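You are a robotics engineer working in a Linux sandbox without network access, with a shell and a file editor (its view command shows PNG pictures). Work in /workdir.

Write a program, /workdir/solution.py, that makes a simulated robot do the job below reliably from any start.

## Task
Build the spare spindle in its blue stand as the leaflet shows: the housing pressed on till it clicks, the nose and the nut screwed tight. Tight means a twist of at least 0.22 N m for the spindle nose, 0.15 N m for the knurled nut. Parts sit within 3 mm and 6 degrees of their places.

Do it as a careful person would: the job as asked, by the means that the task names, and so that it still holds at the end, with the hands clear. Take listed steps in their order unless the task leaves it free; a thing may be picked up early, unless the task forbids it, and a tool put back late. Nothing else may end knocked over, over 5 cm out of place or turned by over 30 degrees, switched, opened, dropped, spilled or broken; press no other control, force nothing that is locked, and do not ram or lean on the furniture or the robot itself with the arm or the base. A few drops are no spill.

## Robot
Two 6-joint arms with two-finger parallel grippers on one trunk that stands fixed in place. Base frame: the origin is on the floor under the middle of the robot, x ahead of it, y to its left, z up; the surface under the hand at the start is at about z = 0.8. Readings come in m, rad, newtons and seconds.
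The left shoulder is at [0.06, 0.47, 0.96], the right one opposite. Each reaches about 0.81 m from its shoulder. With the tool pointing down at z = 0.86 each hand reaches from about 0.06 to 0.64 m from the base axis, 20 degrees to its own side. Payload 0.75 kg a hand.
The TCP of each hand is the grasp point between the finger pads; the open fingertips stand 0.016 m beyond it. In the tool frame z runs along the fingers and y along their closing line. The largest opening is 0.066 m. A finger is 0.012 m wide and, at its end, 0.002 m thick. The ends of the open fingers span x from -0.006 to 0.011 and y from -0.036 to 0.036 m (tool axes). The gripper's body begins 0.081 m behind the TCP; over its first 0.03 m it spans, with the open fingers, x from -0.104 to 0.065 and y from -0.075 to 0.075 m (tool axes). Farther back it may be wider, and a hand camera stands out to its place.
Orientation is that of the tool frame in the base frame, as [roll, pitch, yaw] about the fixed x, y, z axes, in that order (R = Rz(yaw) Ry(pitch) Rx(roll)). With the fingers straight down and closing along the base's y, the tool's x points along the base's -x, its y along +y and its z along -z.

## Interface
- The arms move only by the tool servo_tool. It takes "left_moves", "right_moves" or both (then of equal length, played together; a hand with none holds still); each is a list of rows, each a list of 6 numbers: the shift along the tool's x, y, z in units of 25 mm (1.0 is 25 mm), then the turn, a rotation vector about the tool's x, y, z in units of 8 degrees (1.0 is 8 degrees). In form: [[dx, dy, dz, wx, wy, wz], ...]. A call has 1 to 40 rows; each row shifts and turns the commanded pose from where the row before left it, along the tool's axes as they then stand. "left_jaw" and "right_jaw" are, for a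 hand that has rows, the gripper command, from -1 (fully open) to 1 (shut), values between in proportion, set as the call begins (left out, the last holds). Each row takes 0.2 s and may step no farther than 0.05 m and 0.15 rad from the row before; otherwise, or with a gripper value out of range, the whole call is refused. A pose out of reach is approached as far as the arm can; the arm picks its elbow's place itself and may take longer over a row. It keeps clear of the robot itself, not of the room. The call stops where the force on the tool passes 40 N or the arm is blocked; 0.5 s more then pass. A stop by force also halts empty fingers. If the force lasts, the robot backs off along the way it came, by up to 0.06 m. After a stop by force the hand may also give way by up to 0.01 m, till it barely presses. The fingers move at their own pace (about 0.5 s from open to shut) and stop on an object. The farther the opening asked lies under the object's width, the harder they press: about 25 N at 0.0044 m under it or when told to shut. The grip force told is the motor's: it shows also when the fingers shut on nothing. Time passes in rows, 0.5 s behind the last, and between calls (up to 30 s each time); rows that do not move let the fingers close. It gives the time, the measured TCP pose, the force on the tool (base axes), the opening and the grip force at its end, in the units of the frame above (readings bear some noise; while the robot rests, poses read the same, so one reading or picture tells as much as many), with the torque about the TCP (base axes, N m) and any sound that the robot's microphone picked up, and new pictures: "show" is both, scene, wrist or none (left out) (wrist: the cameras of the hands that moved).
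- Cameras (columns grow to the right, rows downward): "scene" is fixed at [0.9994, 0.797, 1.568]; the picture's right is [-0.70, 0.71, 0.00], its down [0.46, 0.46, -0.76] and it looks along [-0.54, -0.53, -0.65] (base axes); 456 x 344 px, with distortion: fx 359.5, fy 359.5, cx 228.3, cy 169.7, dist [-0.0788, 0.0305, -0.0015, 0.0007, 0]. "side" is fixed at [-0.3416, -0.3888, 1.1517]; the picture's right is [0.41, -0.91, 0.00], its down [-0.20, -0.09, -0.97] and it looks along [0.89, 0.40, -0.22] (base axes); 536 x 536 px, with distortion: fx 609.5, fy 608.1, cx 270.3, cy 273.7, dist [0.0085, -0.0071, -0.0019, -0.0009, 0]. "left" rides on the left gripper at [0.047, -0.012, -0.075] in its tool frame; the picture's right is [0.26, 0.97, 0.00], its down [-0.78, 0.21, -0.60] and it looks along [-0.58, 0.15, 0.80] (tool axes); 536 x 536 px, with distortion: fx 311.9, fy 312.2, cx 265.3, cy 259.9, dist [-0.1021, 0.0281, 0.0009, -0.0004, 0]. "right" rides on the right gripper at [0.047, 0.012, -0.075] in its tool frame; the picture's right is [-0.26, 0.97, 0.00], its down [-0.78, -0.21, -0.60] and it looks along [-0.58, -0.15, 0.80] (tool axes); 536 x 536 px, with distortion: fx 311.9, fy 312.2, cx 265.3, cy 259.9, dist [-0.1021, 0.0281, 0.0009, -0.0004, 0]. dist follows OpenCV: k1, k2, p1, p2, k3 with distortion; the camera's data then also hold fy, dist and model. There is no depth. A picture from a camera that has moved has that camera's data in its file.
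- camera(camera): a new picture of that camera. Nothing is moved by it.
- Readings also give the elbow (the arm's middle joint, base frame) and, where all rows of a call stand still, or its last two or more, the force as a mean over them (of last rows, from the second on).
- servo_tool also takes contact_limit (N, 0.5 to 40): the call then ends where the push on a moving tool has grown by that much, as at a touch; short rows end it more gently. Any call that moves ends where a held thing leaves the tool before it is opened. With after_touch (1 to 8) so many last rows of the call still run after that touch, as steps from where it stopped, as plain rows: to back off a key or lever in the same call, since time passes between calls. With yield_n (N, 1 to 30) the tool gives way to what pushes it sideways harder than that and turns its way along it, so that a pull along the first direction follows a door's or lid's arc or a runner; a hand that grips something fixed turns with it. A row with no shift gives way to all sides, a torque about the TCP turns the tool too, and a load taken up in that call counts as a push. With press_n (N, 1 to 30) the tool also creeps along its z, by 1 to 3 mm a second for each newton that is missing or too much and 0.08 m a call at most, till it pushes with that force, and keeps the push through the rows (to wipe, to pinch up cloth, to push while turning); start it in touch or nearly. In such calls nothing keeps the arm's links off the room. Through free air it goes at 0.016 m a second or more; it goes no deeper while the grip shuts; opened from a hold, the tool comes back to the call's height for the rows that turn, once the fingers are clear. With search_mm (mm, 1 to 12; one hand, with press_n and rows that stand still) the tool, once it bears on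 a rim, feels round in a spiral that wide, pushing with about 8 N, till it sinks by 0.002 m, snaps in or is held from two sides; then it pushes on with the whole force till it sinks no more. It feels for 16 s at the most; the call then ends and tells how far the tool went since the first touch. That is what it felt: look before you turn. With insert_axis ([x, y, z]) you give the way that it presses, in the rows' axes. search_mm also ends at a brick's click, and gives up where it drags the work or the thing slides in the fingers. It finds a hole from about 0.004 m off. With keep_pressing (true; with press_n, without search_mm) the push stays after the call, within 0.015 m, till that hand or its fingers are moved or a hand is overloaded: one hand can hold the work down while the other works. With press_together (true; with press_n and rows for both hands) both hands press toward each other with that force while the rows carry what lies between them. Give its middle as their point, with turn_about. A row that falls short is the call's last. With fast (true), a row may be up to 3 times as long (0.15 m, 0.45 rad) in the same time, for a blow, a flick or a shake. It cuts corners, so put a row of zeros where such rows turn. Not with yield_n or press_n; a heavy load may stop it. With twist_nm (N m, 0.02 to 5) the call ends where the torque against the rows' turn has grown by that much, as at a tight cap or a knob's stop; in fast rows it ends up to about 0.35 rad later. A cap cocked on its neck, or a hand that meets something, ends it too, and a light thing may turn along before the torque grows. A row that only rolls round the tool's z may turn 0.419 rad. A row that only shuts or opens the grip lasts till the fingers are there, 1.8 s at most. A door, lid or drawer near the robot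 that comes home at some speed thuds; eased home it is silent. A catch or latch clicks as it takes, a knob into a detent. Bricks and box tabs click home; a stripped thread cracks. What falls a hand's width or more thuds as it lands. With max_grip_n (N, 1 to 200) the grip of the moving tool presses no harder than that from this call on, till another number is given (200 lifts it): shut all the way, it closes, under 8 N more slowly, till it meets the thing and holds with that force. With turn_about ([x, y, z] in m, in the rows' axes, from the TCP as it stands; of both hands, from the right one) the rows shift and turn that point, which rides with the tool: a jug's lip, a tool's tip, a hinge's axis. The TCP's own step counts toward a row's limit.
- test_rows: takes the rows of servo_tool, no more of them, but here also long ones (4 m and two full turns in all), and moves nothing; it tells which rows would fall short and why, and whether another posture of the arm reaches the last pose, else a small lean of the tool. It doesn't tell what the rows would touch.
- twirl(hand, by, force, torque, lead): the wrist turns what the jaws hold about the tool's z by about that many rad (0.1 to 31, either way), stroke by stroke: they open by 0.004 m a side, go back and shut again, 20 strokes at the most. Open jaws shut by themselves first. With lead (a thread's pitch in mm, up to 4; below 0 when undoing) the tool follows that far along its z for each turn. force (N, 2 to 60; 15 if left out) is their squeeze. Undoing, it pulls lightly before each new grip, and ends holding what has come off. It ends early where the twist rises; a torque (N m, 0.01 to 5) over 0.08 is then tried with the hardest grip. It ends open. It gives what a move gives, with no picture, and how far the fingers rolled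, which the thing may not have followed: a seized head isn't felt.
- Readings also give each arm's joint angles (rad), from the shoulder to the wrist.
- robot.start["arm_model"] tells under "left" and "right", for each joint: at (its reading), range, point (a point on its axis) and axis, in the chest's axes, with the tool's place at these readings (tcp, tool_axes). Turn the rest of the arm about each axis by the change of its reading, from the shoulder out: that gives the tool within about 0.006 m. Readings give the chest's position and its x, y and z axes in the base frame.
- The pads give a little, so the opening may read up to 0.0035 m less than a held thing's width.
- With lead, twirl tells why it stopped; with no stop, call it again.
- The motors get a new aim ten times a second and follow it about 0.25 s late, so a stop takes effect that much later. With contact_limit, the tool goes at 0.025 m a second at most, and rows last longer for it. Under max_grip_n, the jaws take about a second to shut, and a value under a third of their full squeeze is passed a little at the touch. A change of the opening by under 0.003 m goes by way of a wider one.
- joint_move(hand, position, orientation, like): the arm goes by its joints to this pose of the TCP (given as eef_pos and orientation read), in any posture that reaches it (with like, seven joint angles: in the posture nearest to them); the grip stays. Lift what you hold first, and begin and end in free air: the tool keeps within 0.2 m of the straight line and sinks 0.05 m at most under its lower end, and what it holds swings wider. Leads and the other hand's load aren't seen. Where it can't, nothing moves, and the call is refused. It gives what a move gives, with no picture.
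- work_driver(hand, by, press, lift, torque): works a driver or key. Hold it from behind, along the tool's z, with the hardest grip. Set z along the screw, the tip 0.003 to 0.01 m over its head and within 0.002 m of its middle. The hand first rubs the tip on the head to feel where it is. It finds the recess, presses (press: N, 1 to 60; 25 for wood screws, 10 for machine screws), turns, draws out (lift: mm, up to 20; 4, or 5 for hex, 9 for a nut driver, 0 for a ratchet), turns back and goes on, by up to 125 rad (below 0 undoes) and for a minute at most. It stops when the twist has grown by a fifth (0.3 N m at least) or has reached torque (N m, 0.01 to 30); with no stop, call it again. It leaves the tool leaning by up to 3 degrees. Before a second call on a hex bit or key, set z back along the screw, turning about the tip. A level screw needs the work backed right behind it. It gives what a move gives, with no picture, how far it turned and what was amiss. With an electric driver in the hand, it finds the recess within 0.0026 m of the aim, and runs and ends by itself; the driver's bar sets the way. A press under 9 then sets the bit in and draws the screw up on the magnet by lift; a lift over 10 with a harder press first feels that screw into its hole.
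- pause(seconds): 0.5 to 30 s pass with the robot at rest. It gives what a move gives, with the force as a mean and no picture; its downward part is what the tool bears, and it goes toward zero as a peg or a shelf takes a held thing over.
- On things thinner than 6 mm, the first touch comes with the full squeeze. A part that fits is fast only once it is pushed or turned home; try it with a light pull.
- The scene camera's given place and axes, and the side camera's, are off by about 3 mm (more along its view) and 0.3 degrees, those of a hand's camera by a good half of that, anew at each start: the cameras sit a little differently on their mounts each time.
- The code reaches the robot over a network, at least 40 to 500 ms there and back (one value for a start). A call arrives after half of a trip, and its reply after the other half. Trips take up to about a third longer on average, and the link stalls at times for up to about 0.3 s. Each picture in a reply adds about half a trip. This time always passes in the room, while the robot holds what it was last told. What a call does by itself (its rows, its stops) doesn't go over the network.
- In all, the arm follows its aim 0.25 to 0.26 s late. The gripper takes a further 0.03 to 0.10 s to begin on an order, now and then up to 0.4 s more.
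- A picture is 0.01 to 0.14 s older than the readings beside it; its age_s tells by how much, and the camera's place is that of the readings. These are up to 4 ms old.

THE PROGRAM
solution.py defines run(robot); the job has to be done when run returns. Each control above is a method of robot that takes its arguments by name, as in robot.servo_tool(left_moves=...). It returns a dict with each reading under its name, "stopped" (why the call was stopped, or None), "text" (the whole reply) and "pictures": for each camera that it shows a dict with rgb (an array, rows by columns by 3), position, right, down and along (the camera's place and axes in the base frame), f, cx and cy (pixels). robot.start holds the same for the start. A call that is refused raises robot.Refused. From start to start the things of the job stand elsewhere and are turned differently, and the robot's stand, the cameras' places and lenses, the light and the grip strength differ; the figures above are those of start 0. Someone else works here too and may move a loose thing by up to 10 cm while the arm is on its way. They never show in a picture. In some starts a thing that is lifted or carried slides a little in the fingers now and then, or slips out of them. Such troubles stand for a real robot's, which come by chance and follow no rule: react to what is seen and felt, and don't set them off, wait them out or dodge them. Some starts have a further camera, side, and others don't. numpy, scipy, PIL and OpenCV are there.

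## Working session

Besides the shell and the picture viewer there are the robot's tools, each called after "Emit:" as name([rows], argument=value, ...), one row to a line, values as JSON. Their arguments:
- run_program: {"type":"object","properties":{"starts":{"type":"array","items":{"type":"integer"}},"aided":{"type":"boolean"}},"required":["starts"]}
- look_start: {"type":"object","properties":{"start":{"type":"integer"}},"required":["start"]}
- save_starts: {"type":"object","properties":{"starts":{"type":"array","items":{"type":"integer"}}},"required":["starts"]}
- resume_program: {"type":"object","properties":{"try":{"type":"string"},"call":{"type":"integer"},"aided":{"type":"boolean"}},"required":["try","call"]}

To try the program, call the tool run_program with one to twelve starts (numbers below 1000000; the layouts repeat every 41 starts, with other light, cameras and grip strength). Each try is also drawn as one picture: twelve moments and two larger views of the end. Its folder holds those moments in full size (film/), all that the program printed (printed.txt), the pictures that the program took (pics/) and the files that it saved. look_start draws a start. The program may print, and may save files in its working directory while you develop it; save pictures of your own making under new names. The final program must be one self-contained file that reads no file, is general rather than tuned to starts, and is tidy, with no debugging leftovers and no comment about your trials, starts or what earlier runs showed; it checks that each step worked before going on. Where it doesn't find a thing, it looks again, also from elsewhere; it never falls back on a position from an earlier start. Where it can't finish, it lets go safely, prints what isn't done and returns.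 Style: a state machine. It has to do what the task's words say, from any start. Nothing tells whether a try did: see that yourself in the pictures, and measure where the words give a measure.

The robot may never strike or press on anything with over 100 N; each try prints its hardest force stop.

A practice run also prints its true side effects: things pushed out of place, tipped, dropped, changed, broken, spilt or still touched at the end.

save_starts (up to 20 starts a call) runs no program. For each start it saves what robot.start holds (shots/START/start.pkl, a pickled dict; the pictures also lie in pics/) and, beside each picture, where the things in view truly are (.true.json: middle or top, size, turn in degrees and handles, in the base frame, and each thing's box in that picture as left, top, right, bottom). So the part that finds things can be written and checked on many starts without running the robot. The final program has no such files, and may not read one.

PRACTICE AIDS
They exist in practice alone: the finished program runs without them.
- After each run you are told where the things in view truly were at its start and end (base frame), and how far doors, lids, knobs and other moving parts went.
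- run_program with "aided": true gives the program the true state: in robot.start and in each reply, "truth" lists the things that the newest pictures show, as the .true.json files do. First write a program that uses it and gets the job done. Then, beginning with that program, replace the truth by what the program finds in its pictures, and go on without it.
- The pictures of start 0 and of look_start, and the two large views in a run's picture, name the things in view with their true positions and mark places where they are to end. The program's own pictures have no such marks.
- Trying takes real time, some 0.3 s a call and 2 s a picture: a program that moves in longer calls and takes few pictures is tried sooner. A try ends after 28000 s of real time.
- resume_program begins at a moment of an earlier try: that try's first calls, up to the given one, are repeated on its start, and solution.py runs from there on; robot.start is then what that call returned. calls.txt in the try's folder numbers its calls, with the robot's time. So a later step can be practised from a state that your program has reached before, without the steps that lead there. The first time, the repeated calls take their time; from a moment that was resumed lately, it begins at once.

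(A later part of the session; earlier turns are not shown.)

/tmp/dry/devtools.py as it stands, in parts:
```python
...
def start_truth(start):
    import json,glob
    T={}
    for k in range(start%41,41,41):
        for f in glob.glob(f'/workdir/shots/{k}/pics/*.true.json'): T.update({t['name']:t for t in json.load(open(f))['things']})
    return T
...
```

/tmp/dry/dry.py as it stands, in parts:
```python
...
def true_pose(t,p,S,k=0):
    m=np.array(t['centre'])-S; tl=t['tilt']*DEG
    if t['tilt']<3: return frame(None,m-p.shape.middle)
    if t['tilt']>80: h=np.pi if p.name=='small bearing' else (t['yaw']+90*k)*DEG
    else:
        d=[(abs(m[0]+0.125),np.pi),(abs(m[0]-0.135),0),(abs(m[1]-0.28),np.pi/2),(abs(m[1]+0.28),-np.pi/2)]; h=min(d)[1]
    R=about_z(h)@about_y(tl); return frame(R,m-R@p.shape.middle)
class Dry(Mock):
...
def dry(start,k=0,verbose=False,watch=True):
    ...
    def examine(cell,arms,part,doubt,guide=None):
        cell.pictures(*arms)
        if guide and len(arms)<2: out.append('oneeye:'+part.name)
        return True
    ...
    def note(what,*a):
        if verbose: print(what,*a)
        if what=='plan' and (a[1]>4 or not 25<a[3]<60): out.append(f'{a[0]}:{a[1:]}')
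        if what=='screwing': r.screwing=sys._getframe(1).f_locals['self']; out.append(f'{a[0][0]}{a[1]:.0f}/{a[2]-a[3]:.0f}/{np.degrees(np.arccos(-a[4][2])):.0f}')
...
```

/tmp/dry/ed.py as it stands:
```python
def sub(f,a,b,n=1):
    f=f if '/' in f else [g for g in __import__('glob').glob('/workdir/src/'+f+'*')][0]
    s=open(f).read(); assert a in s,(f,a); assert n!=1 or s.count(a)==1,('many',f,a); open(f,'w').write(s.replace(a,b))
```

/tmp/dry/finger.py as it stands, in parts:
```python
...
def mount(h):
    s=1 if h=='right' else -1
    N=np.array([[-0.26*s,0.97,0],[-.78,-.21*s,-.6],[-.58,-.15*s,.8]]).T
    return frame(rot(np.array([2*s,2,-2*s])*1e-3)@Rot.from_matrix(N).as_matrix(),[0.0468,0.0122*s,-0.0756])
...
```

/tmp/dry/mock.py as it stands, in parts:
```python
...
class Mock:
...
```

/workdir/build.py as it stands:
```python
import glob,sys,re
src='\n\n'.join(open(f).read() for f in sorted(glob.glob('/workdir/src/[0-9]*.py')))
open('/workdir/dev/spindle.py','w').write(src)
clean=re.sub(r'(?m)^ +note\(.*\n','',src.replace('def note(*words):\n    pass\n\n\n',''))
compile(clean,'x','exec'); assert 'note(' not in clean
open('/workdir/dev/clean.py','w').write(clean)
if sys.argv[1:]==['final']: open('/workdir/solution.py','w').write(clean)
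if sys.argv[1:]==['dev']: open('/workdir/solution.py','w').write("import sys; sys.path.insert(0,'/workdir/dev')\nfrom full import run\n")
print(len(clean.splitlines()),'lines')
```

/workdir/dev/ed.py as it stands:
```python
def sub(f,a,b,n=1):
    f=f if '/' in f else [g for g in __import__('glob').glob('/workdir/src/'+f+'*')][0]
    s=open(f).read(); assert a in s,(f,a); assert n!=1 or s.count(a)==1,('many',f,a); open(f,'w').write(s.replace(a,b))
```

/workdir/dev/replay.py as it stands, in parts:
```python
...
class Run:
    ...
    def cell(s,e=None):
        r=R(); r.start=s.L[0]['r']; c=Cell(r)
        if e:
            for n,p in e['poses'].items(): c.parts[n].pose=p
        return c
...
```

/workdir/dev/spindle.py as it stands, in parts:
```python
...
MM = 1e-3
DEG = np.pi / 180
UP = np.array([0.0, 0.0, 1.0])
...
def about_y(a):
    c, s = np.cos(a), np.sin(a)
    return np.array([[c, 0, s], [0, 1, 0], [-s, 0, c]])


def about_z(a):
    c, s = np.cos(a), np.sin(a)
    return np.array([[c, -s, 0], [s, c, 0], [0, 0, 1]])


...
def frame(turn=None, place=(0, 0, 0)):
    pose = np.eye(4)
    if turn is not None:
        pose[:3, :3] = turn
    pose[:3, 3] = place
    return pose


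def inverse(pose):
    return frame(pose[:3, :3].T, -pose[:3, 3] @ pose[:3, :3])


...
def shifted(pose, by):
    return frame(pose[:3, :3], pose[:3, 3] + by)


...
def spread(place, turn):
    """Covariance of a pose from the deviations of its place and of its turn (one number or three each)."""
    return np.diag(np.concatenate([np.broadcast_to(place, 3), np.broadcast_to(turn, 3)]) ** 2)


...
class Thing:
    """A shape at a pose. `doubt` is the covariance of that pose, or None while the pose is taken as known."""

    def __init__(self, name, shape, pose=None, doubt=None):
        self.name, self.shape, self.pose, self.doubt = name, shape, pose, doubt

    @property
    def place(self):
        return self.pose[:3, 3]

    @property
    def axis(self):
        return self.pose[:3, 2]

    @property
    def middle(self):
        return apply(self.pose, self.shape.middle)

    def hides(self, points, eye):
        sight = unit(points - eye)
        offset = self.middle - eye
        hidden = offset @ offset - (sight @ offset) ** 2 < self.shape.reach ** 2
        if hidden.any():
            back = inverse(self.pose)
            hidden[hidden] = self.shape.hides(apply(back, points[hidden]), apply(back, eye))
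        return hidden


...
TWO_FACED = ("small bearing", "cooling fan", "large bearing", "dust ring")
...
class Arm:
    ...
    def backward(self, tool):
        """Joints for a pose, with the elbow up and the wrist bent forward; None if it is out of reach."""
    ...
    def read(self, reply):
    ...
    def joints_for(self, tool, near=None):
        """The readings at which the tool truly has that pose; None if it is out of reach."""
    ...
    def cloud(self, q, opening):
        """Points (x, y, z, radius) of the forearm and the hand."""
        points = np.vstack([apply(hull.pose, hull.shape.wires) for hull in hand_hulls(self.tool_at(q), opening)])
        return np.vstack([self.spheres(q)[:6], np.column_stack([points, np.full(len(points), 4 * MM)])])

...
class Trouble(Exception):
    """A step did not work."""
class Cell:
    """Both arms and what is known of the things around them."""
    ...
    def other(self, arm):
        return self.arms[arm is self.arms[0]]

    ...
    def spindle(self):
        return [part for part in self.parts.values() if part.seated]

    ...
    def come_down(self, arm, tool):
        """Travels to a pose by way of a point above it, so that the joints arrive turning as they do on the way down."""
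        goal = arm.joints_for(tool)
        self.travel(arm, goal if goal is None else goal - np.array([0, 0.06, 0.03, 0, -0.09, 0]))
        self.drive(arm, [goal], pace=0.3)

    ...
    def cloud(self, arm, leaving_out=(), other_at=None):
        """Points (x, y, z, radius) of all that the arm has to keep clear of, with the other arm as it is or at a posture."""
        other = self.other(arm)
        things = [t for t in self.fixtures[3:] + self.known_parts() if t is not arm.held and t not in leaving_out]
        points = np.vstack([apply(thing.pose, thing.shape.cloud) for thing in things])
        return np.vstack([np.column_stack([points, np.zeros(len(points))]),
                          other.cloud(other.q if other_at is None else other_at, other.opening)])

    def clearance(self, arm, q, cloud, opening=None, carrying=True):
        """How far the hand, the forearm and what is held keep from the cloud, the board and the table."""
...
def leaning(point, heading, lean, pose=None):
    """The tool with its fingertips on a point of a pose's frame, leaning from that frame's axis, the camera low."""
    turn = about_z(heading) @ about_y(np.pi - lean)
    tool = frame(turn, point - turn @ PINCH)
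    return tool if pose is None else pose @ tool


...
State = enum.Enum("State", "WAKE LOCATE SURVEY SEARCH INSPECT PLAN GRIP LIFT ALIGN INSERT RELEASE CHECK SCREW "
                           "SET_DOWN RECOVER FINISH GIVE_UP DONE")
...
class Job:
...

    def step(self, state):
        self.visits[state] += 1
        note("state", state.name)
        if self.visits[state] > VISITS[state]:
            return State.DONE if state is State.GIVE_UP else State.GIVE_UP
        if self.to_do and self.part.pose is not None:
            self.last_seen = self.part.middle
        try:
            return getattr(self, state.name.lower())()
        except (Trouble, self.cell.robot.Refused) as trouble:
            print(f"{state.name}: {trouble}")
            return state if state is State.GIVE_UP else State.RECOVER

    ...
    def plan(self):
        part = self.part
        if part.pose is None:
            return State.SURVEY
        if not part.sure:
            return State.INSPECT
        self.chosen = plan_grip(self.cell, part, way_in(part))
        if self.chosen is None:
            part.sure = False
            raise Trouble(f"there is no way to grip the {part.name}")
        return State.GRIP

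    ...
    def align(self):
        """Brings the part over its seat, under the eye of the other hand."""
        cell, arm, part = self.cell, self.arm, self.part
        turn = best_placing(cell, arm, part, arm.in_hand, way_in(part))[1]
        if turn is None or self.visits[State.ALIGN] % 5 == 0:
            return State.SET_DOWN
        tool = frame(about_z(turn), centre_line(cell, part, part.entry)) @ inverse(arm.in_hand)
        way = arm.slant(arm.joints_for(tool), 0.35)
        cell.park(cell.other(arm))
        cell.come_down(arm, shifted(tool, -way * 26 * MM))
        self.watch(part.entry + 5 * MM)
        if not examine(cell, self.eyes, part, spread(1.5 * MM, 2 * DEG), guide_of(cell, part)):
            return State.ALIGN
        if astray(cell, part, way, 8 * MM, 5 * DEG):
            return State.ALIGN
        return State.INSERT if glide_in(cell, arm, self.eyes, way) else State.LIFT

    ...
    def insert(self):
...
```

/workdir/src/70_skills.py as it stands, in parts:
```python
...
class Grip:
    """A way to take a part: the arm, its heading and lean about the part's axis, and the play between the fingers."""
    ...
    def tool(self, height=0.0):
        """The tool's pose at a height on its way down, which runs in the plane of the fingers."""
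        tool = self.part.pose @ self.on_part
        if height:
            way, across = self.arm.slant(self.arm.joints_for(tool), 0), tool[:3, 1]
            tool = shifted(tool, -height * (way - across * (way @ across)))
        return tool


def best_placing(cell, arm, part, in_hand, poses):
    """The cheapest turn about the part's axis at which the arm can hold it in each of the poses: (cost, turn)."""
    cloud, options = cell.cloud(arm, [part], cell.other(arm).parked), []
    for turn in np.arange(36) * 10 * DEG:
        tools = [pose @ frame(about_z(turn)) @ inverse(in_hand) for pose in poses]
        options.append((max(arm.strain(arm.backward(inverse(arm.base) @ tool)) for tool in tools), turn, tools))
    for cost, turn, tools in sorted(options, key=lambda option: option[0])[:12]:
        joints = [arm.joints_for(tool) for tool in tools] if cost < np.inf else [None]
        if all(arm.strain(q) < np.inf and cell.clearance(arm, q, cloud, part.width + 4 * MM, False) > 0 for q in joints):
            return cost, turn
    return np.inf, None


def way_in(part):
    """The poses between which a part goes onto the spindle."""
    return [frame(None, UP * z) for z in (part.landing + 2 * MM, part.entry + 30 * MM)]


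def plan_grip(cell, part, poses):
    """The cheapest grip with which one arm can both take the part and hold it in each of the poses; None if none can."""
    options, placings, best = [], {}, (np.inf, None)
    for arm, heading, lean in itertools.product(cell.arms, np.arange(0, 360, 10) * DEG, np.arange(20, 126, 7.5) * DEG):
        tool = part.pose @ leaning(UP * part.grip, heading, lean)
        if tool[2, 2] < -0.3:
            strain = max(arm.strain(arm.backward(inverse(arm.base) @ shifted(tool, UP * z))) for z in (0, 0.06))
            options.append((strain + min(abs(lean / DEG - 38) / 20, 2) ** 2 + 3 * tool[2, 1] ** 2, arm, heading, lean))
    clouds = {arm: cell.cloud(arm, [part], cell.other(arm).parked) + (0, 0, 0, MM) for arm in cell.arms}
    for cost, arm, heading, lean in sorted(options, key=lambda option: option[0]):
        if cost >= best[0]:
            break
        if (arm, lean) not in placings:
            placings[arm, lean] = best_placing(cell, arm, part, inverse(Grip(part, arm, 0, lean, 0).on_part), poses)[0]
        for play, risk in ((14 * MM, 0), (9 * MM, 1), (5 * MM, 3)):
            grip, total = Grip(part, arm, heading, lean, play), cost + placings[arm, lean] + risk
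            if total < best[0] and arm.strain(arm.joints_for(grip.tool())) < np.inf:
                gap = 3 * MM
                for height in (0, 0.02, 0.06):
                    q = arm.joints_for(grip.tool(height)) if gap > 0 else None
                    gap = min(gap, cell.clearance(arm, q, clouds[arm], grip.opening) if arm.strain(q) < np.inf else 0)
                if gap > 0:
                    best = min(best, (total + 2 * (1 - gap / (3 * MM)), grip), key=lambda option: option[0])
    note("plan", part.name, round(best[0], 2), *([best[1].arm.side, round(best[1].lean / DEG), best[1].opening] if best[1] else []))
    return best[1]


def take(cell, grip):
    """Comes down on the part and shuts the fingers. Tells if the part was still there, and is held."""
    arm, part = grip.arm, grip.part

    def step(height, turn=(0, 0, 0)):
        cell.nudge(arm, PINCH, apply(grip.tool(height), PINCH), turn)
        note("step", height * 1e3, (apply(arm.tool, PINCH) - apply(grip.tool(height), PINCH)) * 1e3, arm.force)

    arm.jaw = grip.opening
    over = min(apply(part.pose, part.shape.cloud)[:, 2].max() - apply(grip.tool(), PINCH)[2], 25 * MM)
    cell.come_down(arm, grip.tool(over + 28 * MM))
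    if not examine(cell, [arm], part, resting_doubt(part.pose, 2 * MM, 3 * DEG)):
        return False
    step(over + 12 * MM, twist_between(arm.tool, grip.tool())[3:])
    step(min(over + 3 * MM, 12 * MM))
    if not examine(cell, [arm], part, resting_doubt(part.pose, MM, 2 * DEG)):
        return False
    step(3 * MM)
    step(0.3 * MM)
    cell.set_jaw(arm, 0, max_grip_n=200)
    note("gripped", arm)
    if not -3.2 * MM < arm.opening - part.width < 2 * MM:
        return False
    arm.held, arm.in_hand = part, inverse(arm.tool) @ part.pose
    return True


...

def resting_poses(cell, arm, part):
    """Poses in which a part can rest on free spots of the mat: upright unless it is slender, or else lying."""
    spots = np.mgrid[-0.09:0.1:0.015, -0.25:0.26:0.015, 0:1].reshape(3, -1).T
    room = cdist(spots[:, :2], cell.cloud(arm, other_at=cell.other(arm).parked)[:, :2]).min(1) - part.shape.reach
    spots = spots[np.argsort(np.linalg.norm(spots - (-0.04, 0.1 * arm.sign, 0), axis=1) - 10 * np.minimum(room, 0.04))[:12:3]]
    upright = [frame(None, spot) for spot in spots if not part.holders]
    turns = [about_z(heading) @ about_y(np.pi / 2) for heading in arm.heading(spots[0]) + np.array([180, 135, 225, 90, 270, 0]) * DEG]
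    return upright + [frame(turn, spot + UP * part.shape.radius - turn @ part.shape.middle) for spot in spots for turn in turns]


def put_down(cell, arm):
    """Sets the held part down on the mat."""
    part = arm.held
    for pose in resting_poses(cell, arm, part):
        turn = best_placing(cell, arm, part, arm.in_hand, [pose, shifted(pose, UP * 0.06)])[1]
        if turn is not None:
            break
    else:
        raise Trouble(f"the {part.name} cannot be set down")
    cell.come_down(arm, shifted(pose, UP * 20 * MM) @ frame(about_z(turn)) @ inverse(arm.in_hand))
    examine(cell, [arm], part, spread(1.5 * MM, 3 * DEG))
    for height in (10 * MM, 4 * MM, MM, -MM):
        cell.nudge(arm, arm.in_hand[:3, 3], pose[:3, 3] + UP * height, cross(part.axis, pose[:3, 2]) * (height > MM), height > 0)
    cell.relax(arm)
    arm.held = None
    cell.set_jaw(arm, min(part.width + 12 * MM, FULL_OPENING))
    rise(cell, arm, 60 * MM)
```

View /workdir/v/a.png

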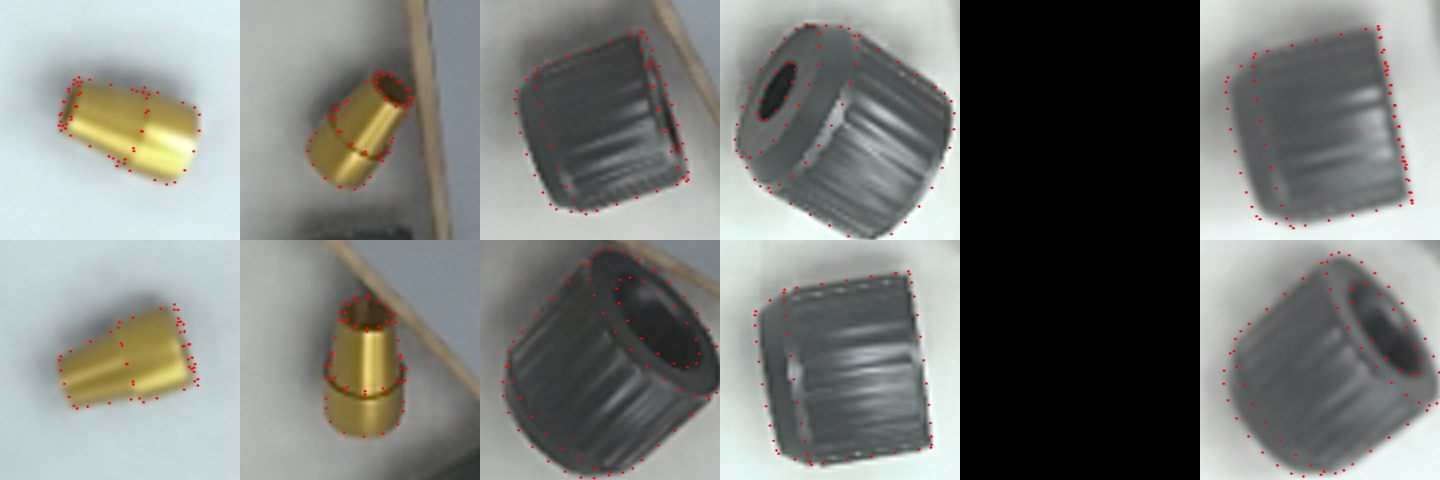

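```bash
cd /workdir; python - <<'EOF'
import sys; sys.path.insert(0,'/workdir/dev')
from ed import sub
s=open('src/70_skills.py').read()
a,b=s.index('def way_in'),s.index('def take(')
s=s[:a]+'''def way_in(part):
    """The poses between which a part goes onto the spindle."""
    return [frame(None, UP * z) for z in (part.landing + 2 * MM, part.entry + 30 * MM)]


def onto_spindle(cell, arm, part, in_hand):
    """The cost of bringing a part that is held so onto the spindle, and its turn there."""
    return best_placing(cell, arm, part, in_hand, way_in(part))


def onto_mat(cell, arm, part, in_hand):
    """The cost of setting a part that is held so on a free spot of the mat, and its pose there.

    It should stand upright, unless it is slender; else it should lie with its top toward the arm.
    """
    spots = np.mgrid[-0.09:0.1:0.015, -0.25:0.26:0.015, 0:1].reshape(3, -1).T
    room = cdist(spots[:, :2], cell.cloud(arm, [part], cell.other(arm).parked)[:, :2]).min(1) - part.shape.reach
    spots = spots[np.argsort(np.linalg.norm(spots - (-0.05, 0.13 * arm.sign, 0), axis=1) - 10 * np.minimum(room, 0.04))]
    for cost, veer in enumerate((None, 0, 45, -45, 90, -90, 135, -135, 180)):
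        for spot in spots[:12:4] if cost or not part.holders else ():
            pose = frame(None, spot)
            if cost:
                turn = about_z(arm.heading(spot) + veer * DEG) @ about_y(-np.pi / 2)
                pose = frame(turn, spot + UP * part.shape.radius - turn @ part.shape.middle)
            strain, turn = best_placing(cell, arm, part, in_hand, [pose, shifted(pose, UP * 0.06)])
            if turn is not None:
                return cost + strain, pose @ frame(about_z(turn))
    return np.inf, None


def plan_grip(cell, part, onto):
    """The cheapest grip with which one arm can take the part and bring it on; None if there is none."""
    options, onward, faces = [], {}, [part.pose]
    if part.name in TWO_FACED and part.axis[2] < 0.5:
        faces.append(part.pose @ frame(about_y(np.pi), 2 * part.shape.middle))
    leans = np.concatenate([np.arange(20, 160, 7.5), -np.arange(20, 160, 7.5)]) * DEG
    for face, heading, lean in itertools.product(faces, np.arange(0, 360, 10) * DEG, leans):
        tool = face @ leaning(UP * part.grip, heading, lean)
        for arm in cell.arms if tool[2, 2] < -0.3 else ():
            strain = max(arm.strain(arm.backward(inverse(arm.base) @ shifted(tool, UP * z))) for z in (0, 0.06))
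            options.append((strain + min(abs(lean / DEG - 38) / 20, 2) ** 2 + 3 * tool[2, 1] ** 2, arm, face, heading, lean))
    clouds = {arm: cell.cloud(arm, [part], cell.other(arm).parked) + (0, 0, 0, MM) for arm in cell.arms}
    least, best, best_face = np.inf, None, part.pose
    for cost, arm, part.pose, heading, lean in sorted(options, key=lambda option: option[0]):
        for play, risk in ((14 * MM, 0), (9 * MM, 1), (5 * MM, 3)):
            if cost + risk + onward.get((arm, lean), 0) < least:
                grip = Grip(part, arm, heading, lean, play)
                gap = grip.gap(cell, clouds[arm])
                if gap > 0:
                    if (arm, lean) not in onward:
                        onward[arm, lean] = onto(cell, arm, part, inverse(grip.on_part))[0]
                    total = cost + risk + onward[arm, lean] + 2 * (1 - gap / (3 * MM))
                    if total < least:
                        least, best, best_face = total, grip, part.pose
    part.pose = best_face
    note("plan", part.name, round(least, 2), *([best.arm.side, round(best.lean / DEG), round(best.opening * 1e3)] if best else []))
    return best


'''+s[b:]
a,b=s.index('def resting_poses'),s.index('    examine(cell, [arm], part, spread(1.5 * MM, 3 * DEG))\n    for height in (10')
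s=s[:a]+'''def put_down(cell, arm):
    """Sets the held part down on the mat."""
    part = arm.held
    pose = onto_mat(cell, arm, part, arm.in_hand)[1]
    if pose is None:
        raise Trouble(f"the {part.name} cannot be set down")
    cell.come_down(arm, shifted(pose, UP * 20 * MM) @ inverse(arm.in_hand))
'''+s[b:]
open('src/70_skills.py','w').write(s)
sub('70','''        return tool


def best_placing''','''        return tool

    def gap(self, cell, cloud):
        """How far the hand keeps from the cloud on its way down, up to 3 mm; nought if the arm cannot go that way."""
        gap = 3 * MM
        for height in (0, 0.02, 0.06):
            q = self.arm.joints_for(self.tool(height))
            gap = min(gap, cell.clearance(self.arm, q, cloud, self.opening)) if self.arm.strain(q) < np.inf else 0
            if gap <= 0:
                break
        return gap


def best_placing''')
sub('90','''        self.chosen = plan_grip(self.cell, part, way_in(part))
        if self.chosen is None:
''','''        self.chosen = plan_grip(self.cell, part, onto_spindle) or plan_grip(self.cell, part, onto_mat)
        if self.chosen is None:
''')
sub('90','best_placing(cell, arm, part, arm.in_hand, way_in(part))[1]','onto_spindle(cell, arm, part, arm.in_hand)[1]')
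sub('/workdir/dev/dry.py',"""h=np.pi if p.name=='small bearing' else (t['yaw']+90*k)*DEG""","""
        h=(t['yaw']+90)*DEG; out=np.array([0,-1]) if m[1]<-0.28 else np.array([-1,0])
        if p.name!='brass collet' and np.array([np.cos(h),np.sin(h)])@out<0: h+=np.pi
        h+=k*np.pi""")
sub('/workdir/dev/dry.py',"(a[1]>4 or not 25<a[3]<60): out.append(f'{a[0]}:{a[1:]}')","(a[1]>4 or not 15<a[3]<60): out.append(a[0].split()[-1]+':'+','.join(map(str,a[1:])))")
EOF
python build.py dev; cd dev; cat > t52.py <<'EOF'
from dry import *
def setup(s,name,k=0):
    r=Mock(s); c=Cell(r); T=start_truth(s); S=np.r_[T['spindle build stand']['centre'][:2],0.81]; before=True
    for a in c.arms: a.base=frame(None,-S); a.q=a.parked.copy(); a.mount=r.mount[a.side]
    for n,p in c.parts.items():
        before&=n!=name; p.pose=frame(None,UP*p.seat) if before else true_pose(T[n],p,S,k); p.seated=before
    return c,c.parts[name]
if __name__=='__main__':
  spindle.note=print
  for s,n,k in ((22,'dust ring',0),(34,'brass collet',0),(34,'knurled nut',0),(10,'brass collet',0),(1,'brass collet',0),(1,'brass collet',1),(13,'knurled nut',0),(2,'knurled nut',0),(28,'knurled nut',0),(4,'small bearing',0),(1,'small bearing',0)):
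    c,p=setup(s,n,k); t=time.process_time(); print(s,end=' '); g=plan_grip(c,p,onto_spindle) or plan_grip(c,p,onto_mat)
    if g: 
        a=g.arm; turn=onto_spindle(c,a,p,inverse(g.on_part))[1]
        print('   ',round(time.process_time()-t,1),a.joints_for(g.tool()),None if turn is None else a.joints_for(way_in(p)[0]@frame(about_z(turn))@g.on_part))
EOF
python t52.py
```

```text
2094 lines
22 plan dust ring inf
plan dust ring inf
34 plan brass collet 8.77 right -117 26
    5.8 [ 0.65  0.41  1.98 -0.7   0.77 -1.27] [ 1.27  0.95  1.28 -2.03  1.77 -0.92]
34 plan knurled nut 8.45 right 125 39
    5.3 [ 0.63  0.69  1.48 -0.56  1.35  2.59] [ 0.63  1.12  0.99  2.09  1.92 -1.99]
10 plan brass collet 4.72 right 58 26
    1.6 [ 0.67  0.42  2.   -0.31  1.23 -0.39] [ 0.82  0.23  1.75  1.06  0.39 -1.25]
1 plan brass collet 9.44 right 88 21
    5.8 [ 0.62  0.29  2.08 -0.25  0.81  0.08] [ 0.56  0.89  0.98  1.49  1.69 -1.88]
1 plan brass collet 8.93 right -88 21
    5.7 [ 0.61  0.22  2.2  -0.27  0.68  0.1 ] [ 1.32  0.73  1.31 -1.57  1.49 -1.1 ]
13 plan knurled nut 6.04 right -88 39
    2.8 [ 0.    0.49  1.69  0.03  0.93 -0.68] [0.24 0.61 1.55 1.47 1.64 0.98]
2 plan knurled nut 6.24 right -95 39
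    5.4 [1.06 0.48 1.72 0.09 0.99 0.98] [ 1.32  0.78  1.32 -1.68  1.55 -1.03]
28 plan knurled nut 6.82 right -117 39
    4.2 [ 0.62  0.6   1.6  -0.53  1.16 -0.62] [ 1.26  0.87  1.47 -2.12  1.7  -0.76]
4 plan small bearing 5.52 right 72 39
    7.1 [0.92 0.52 1.68 0.26 1.15 0.77] [ 1.22  0.9   1.26 -1.13  1.67  2.23]
1 plan small bearing 6.94 left 42 30
    8.4 [-0.91  0.46  1.95  1.    0.92 -2.15] [-1.04  0.51  1.64  0.71  0.36 -0.94]
```

```bash
cd /workdir; python - <<'EOF'
import sys; sys.path.insert(0,'/workdir/dev')
from ed import sub
sub('70','''def way_in(part):
    """The poses between which a part goes onto the spindle."""
    return [frame(None, UP * z) for z in (part.landing + 2 * MM, part.entry + 30 * MM)]


def onto_spindle(cell, arm, part, in_hand):
    """The cost of bringing a part that is held so onto the spindle, and its turn there."""
    return best_placing(cell, arm, part, in_hand, way_in(part))
''','''def awkwardness(up):
    """The cost of the hand's lean, from the upward direction in its frame. Best is a fair lean with the camera low."""
    return ((np.arctan2(abs(up[0]), -up[2]) / DEG - 38) / 28) ** 2 + 1.5 * (up[0] > 0.2) + 3 * up[1] ** 2


def onto_spindle(cell, arm, part, in_hand, detour):
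    """The cost of bringing a part that is held so onto the spindle, and its turn there.

    There is no turn if it is cheaper to set the part down first, with that cost for the detour.
    """
    cost, turn = best_placing(cell, arm, part, in_hand, [frame(None, UP * z) for z in (part.landing + 2 * MM, part.entry + 0.03)])
    cost += awkwardness(in_hand[:3, 2])
    by_mat = detour + onto_mat(cell, arm, part, in_hand)[0] if cost > detour else np.inf
    return (by_mat, None) if by_mat < cost else (cost, turn)
''')
sub('70','def plan_grip(cell, part, onto):','def plan_grip(cell, part, detour):')
sub('70','strain + min(abs(lean / DEG - 38) / 20, 2) ** 2 + 3 * tool[2, 1] ** 2,','strain + awkwardness(tool[2, :3]),')
sub('70','onto(cell, arm, part, inverse(grip.on_part))[0]','onto_spindle(cell, arm, part, inverse(grip.on_part), detour)[0]')
sub('70','                return cost + strain, pose','                return 0.5 * (cost + strain), pose')
sub('90','plan_grip(self.cell, part, onto_spindle) or plan_grip(self.cell, part, onto_mat)','plan_grip(self.cell, part, self.detour)')
sub('90','onto_spindle(cell, arm, part, arm.in_hand)[1]','onto_spindle(cell, arm, part, arm.in_hand, self.detour)[1]')
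sub('90','''    def step(self, state):''','''    @property
    def detour(self):
        """The cost of setting the part down to take it anew."""
        return 4 + 6 * self.visits[State.SET_DOWN]

    def step(self, state):''')
sub('/workdir/dev/t52.py','plan_grip(c,p,onto_spindle) or plan_grip(c,p,onto_mat)','plan_grip(c,p,4)')
sub('/workdir/dev/t52.py','inverse(g.on_part))[1]','inverse(g.on_part),4)[1]')
sub('/workdir/dev/t52.py','way_in(p)[0]','frame(None,UP*p.landing)')
EOF
python build.py dev; cd dev; python t52.py; cat > t53.py <<'EOF'
from t52 import *
c,p=setup(22,'dust ring')
for a in c.arms:
    cl=c.cloud(a,[p],c.other(a).parked); print(a.side,round(a.heading(p.place)/DEG))
    for h in range(-180,180,15):
        row=[]
        for lean in range(0,71,10):
            g=Grip(p,a,h*DEG,lean*DEG,7*MM); q=a.joints_for(g.tool())
            row.append('   .   ' if a.strain(q)==np.inf else f'{c.clearance(a,q,cl,g.opening)*1e3:4.0f}/{a.strain(q):<2.0f}')
        if any('/' in x for x in row): print(f'{h:5d}',*row)
EOF
python t53.py
```

```text
2105 lines
22 plan dust ring inf
34 plan brass collet 8.22 right 117 26
    12.8 [ 0.64  0.41  1.97 -0.7   0.78  1.84] None
34 plan knurled nut 7.01 right 132 39
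    8.7 [ 0.59  0.91  1.11 -0.46  1.74  2.26] None
10 plan brass collet 5.79 right 58 26
    9.2 [ 0.67  0.42  2.   -0.31  1.23 -0.39] [ 0.82  0.23  1.75  1.07  0.39 -1.26]
1 plan brass collet 10.15 right 88 21
    10.1 [ 0.62  0.29  2.08 -0.25  0.81  0.08] None
1 plan brass collet 8.99 right -95 21
    8.7 [ 0.62  0.29  2.09 -0.24  0.85  0.08] None
13 plan knurled nut 5.25 right -72 39
    8.7 [-0.01  0.35  1.99  0.13  0.46 -0.81] None
2 plan knurled nut 5.6 right -72 39
    17.2 [ 1.24  0.4   1.89 -0.41  0.78  1.49] None
28 plan knurled nut 6.78 right -117 39
    7.5 [ 0.62  0.6   1.6  -0.53  1.16 -0.62] None
4 plan small bearing 4.73 right -58 39
    14.4 [ 0.85  0.63  1.55  0.42  1.38 -2.48] [ 1.18  0.8   1.3  -0.94  1.52 -0.97]
1 plan small bearing 6.94 left 42 30
    9.2 [-0.91  0.46  1.95  1.    0.92 -2.15] [-1.04  0.51  1.64  0.72  0.36 -0.95]
left -50
 -105    .       .       .       .       1/1    -2/2   -12/2   -26/2 
  -90    .       .       .     -17/0    -9/1    -7/2    -8/2   -26/3 
  -75    .       .     -18/1   -18/0   -18/1   -14/2    -9/3   -26/3 
  -60    .       .     -18/0   -18/0   -18/0     .     -18/4   -26/4 
  -45    .       .     -26/0   -29/0   -29/0     .     -21/6     .   
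  -30    .       .     -31/1   -39/0   -42/1   -34/2   -27/3   -26/3 
  -15    .       .       .     -47/0   -48/1   -37/2   -26/2   -26/3 
    0    .       .       .     -40/1   -41/1   -33/2   -27/2   -27/2 
right 46
  -30    .       .     -31/1   -39/1   -42/1   -34/2     .       .   
  -15    .     -21/1   -29/0   -47/1   -48/1   -37/2   -26/2   -26/2 
    0    .     -22/0   -30/0   -40/1   -41/1   -33/2   -27/2   -27/3 
   15    .     -17/0   -24/0   -28/0   -28/1   -22/2   -20/3   -26/3 
   30    .     -15/0   -18/0   -18/0   -18/1   -18/4   -18/3   -26/3 
   45    .     -18/0   -18/0   -18/0   -18/2     .       .       .   
   60    .     -18/0   -18/0   -16/0    -8/1    -7/4    -9/3   -26/4 
   75    .     -18/0   -14/0    -7/0    -5/1    -5/2    -8/3   -26/3 
   90    .     -14/0    -5/0    -5/1    -6/1    -6/2    -8/2   -26/3 
  105    .      -6/1    -1/0   -11/1   -16/1   -20/2   -14/2   -26/2 
  120    .       .       1/1   -10/1   -26/1   -35/2   -21/2     .   
```

```bash
cd /workdir; ls; wc -l src/*; cat src/80_threads.py
```

```text
build.py
ckpt
dev
pics
runs
shots
solution.py
src
start0
v
   112 src/10_geometry.py
   195 src/20_shapes.py
    99 src/30_kit.py
   169 src/40_vision.py
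   291 src/50_arm.py
   252 src/60_cell.py
    56 src/65_finding.py
   188 src/66_spotting.py
   109 src/68_looking.py
   260 src/70_skills.py
   139 src/80_threads.py
   235 src/90_job.py
  2105 total
# ---------------------------------------------------------------- threads

STROKE_STEP = 7.5 * DEG


class Screwing:
    """One hand holds the spindle, which would turn along. The other swings round it, leaning, stroke by stroke."""

    def __init__(self, cell, part):
        self.cell, self.part = cell, part
        body, self.height, self.turns, self.twist, self.squeeze = THREADS[part.name]
        self.body = cell.parts[body]
        self.opening = min(part.width + 16 * MM, FULL_OPENING)
        plans = []
        for turner in sorted(cell.arms, key=lambda arm: np.linalg.norm(apply(arm.base, arm.shoulder)[:2])):
            if not plans or max(plan[0] for plan in plans) < 50:
                plans += self.plans(turner)
        if not plans:
            raise Trouble(f"the hands have no room to turn the {part.name}")
        _, self.turner, self.hold, self.lean, self.first, self.last = max(plans, key=lambda plan: plan[0])
        self.holder = cell.other(self.turner)
        note("screwing", self.turner.side, self.lean / DEG, self.first / DEG, self.last / DEG, self.hold[:3, 2])

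    @property
    def point(self):
        return np.append(self.part.place[:2], self.part.seat + self.part.grip + 2 * MM)

    def plans(self, turner):
        """Ways to hold and to turn, each with its merit: long strokes at a small lean."""
        cell, holder, holds = self.cell, self.cell.other(turner), []
        point, cloud = np.append(self.body.place[:2], self.height), cell.cloud(holder, [self.body], turner.parked)
        for away, lean in itertools.product(np.arange(-30, 61, 15) * DEG, np.arange(70, 101, 10) * DEG):
            tool = leaning(point, holder.heading(point) - holder.sign * away, lean)
            joints = [holder.joints_for(pose) for pose in (tool, backed_off(tool, 25 * MM))]
            cost = max(holder.strain(q) for q in joints)
            if cost < 6 and min(cell.clearance(holder, q, cloud, FULL_OPENING) for q in joints) > 2 * MM:
                holds.append((0.5 * cost - 2 * away - 6 * lean + 9 * max(lean - np.pi / 2, 0), tool, joints[0]))
        for _, tool, q in sorted(holds, key=lambda hold: hold[0])[:4]:
            cloud = cell.cloud(turner, [self.part], q)
            for lean in (17, 24, 31, 38, 46):
                first, last = self.span(turner, lean * DEG, cloud)
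                if first - last > 25 * DEG:
                    yield min((first - last) / DEG, 135) - 1.5 * (lean - 17), turner, tool, lean * DEG, first, last

    def span(self, arm, lean, cloud):
        """The first and last heading of the longest stroke that the arm can make at that lean."""
        middle, ends = arm.heading(self.point), []

        def possible(heading):
            q = arm.joints_for(leaning(self.point, heading, lean))
            return arm.strain(q) < 3.5 and self.cell.clearance(arm, q, cloud, self.opening) > 4 * MM

        if not possible(middle):
            return middle, middle
        for sense in (1, -1):
            count = 0
            while count < 12 and possible(middle + sense * (count + 1) * STROKE_STEP):
                count += 1
            ends.append(middle + sense * count * STROKE_STEP)
        return ends

    def look(self, arm):
        self.cell.calibrate(self.cell.views(arm), self.cell.spindle()[3:])

    def steady(self):
        """Takes hold of the body. The shaft is taken with the fingers resting on the dust ring, clear of the nut."""
        cell, arm = self.cell, self.holder
        cell.park(self.turner)
        arm.jaw = min(self.part.width + 24 * MM, FULL_OPENING)
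        cell.travel(arm, arm.joints_for(backed_off(self.hold, 25 * MM)))
        self.look(arm)
        cell.slide(arm, backed_off(self.hold, 8 * MM), pace=0.4)
        self.look(arm)
        for back in (3 * MM, -MM):
            cell.nudge(arm, PINCH, apply(backed_off(self.hold, back), PINCH))
            note("hold", arm)
        width = 2 * self.body.shape.radius_at(self.height - self.body.seat)
        if self.body.name == "rotor":
            cell.set_jaw(arm, width + 4 * MM, 2)
            for down in (3.5 * MM, 6 * MM):
                cell.nudge(arm, PINCH, apply(backed_off(self.hold, -MM), PINCH) - UP * down, free=False)
                note("hold", arm)
        arm.jaw = 0
        cell.relax(arm, max_grip_n=200)
        cell.set_jaw(arm, 0, 1)
        note("hold", arm)
        if abs(arm.opening - width) > 3 * MM:
            raise Trouble(f"the {arm.side} hand did not get hold of the {self.body.name}")

    def reach(self):
        cell, arm, heading = self.cell, self.turner, (self.first + self.last) / 2
        tool, arm.jaw = leaning(self.point, heading, self.lean), self.opening
        cell.travel(arm, arm.joints_for(backed_off(tool, 45 * MM)))
        self.look(arm)
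        cell.slide(arm, backed_off(tool, 12 * MM), pace=0.4)
        self.look(arm)
        cell.slide(arm, tool, pace=0.3)
        note("there", arm)
        self.stroke(heading, self.first, pace=1)

    def stroke(self, start, end, pace, **options):
        arm, path = self.turner, [self.turner.q]
        for heading in np.linspace(start, end, int(abs(end - start) / (STROKE_STEP * pace) + 0.99) + 1)[1:]:
            path.append(arm.joints_for(leaning(self.point, heading, self.lean), path[-1]))
        reply = self.cell.follow({arm: path[1:]}, pace=pace, **options)
        if reply["stopped"]:
            raise Trouble(f"the {arm.side} arm was stopped: {reply['stopped']}")

    def turn(self):
        """Makes strokes till the fingers slip under more than the twist that is asked. Returns the twist reached."""
        arm, twists, squeeze = self.turner, [], self.squeeze
        for count in range(int(1.7 * self.turns * 2 * np.pi / (self.first - self.last)) + 4):
            if count:
                arm.jaw = self.opening
                self.stroke(self.last, self.first, 2.5, wait=1)
                note("back", arm)
            bearing = bool(twists) and twists[-1] > 0.7 * self.twist
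            arm.jaw = 0
            self.stroke(self.first, self.last, 1.5, wait=2 if squeeze == 200 else 5, free=False, max_grip_n=squeeze,
                        push=(0, 0, -8 if bearing else -3, 0, 0, 0))
            if abs(arm.opening - self.part.width) > 4 * MM:
                raise Trouble(f"the {arm.side} hand lost the {self.part.name}")
            twists.append(arm.torque @ arm.forward(arm.q)[:3, 2])
            note("turn", arm, round(twists[-1], 3), "holder", self.holder.torque, apply(self.holder.tool, PINCH) * 1e3, self.cell.sounds)
            if min(twists[-2:]) > 1.35 * self.twist and count or min(twists[-5:]) > 0.7 * self.twist and count > 3:
                break
            if bearing and squeeze < 200 and twists[-1] < 1.5 * self.twist:
                squeeze += 5
        return max(twists[-3:])

    def leave(self):
        cell = self.cell
        cell.relax(self.turner)
        cell.set_jaw(self.turner, self.opening, max_grip_n=200)
        cell.slide(self.turner, backed_off(self.turner.tool, 45 * MM), pace=0.4)
        cell.park(self.turner)
        cell.set_jaw(self.holder, min(self.part.width + 24 * MM, FULL_OPENING))
        cell.slide(self.holder, backed_off(self.holder.tool, 25 * MM), pace=0.4)
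        cell.park(self.holder)
```

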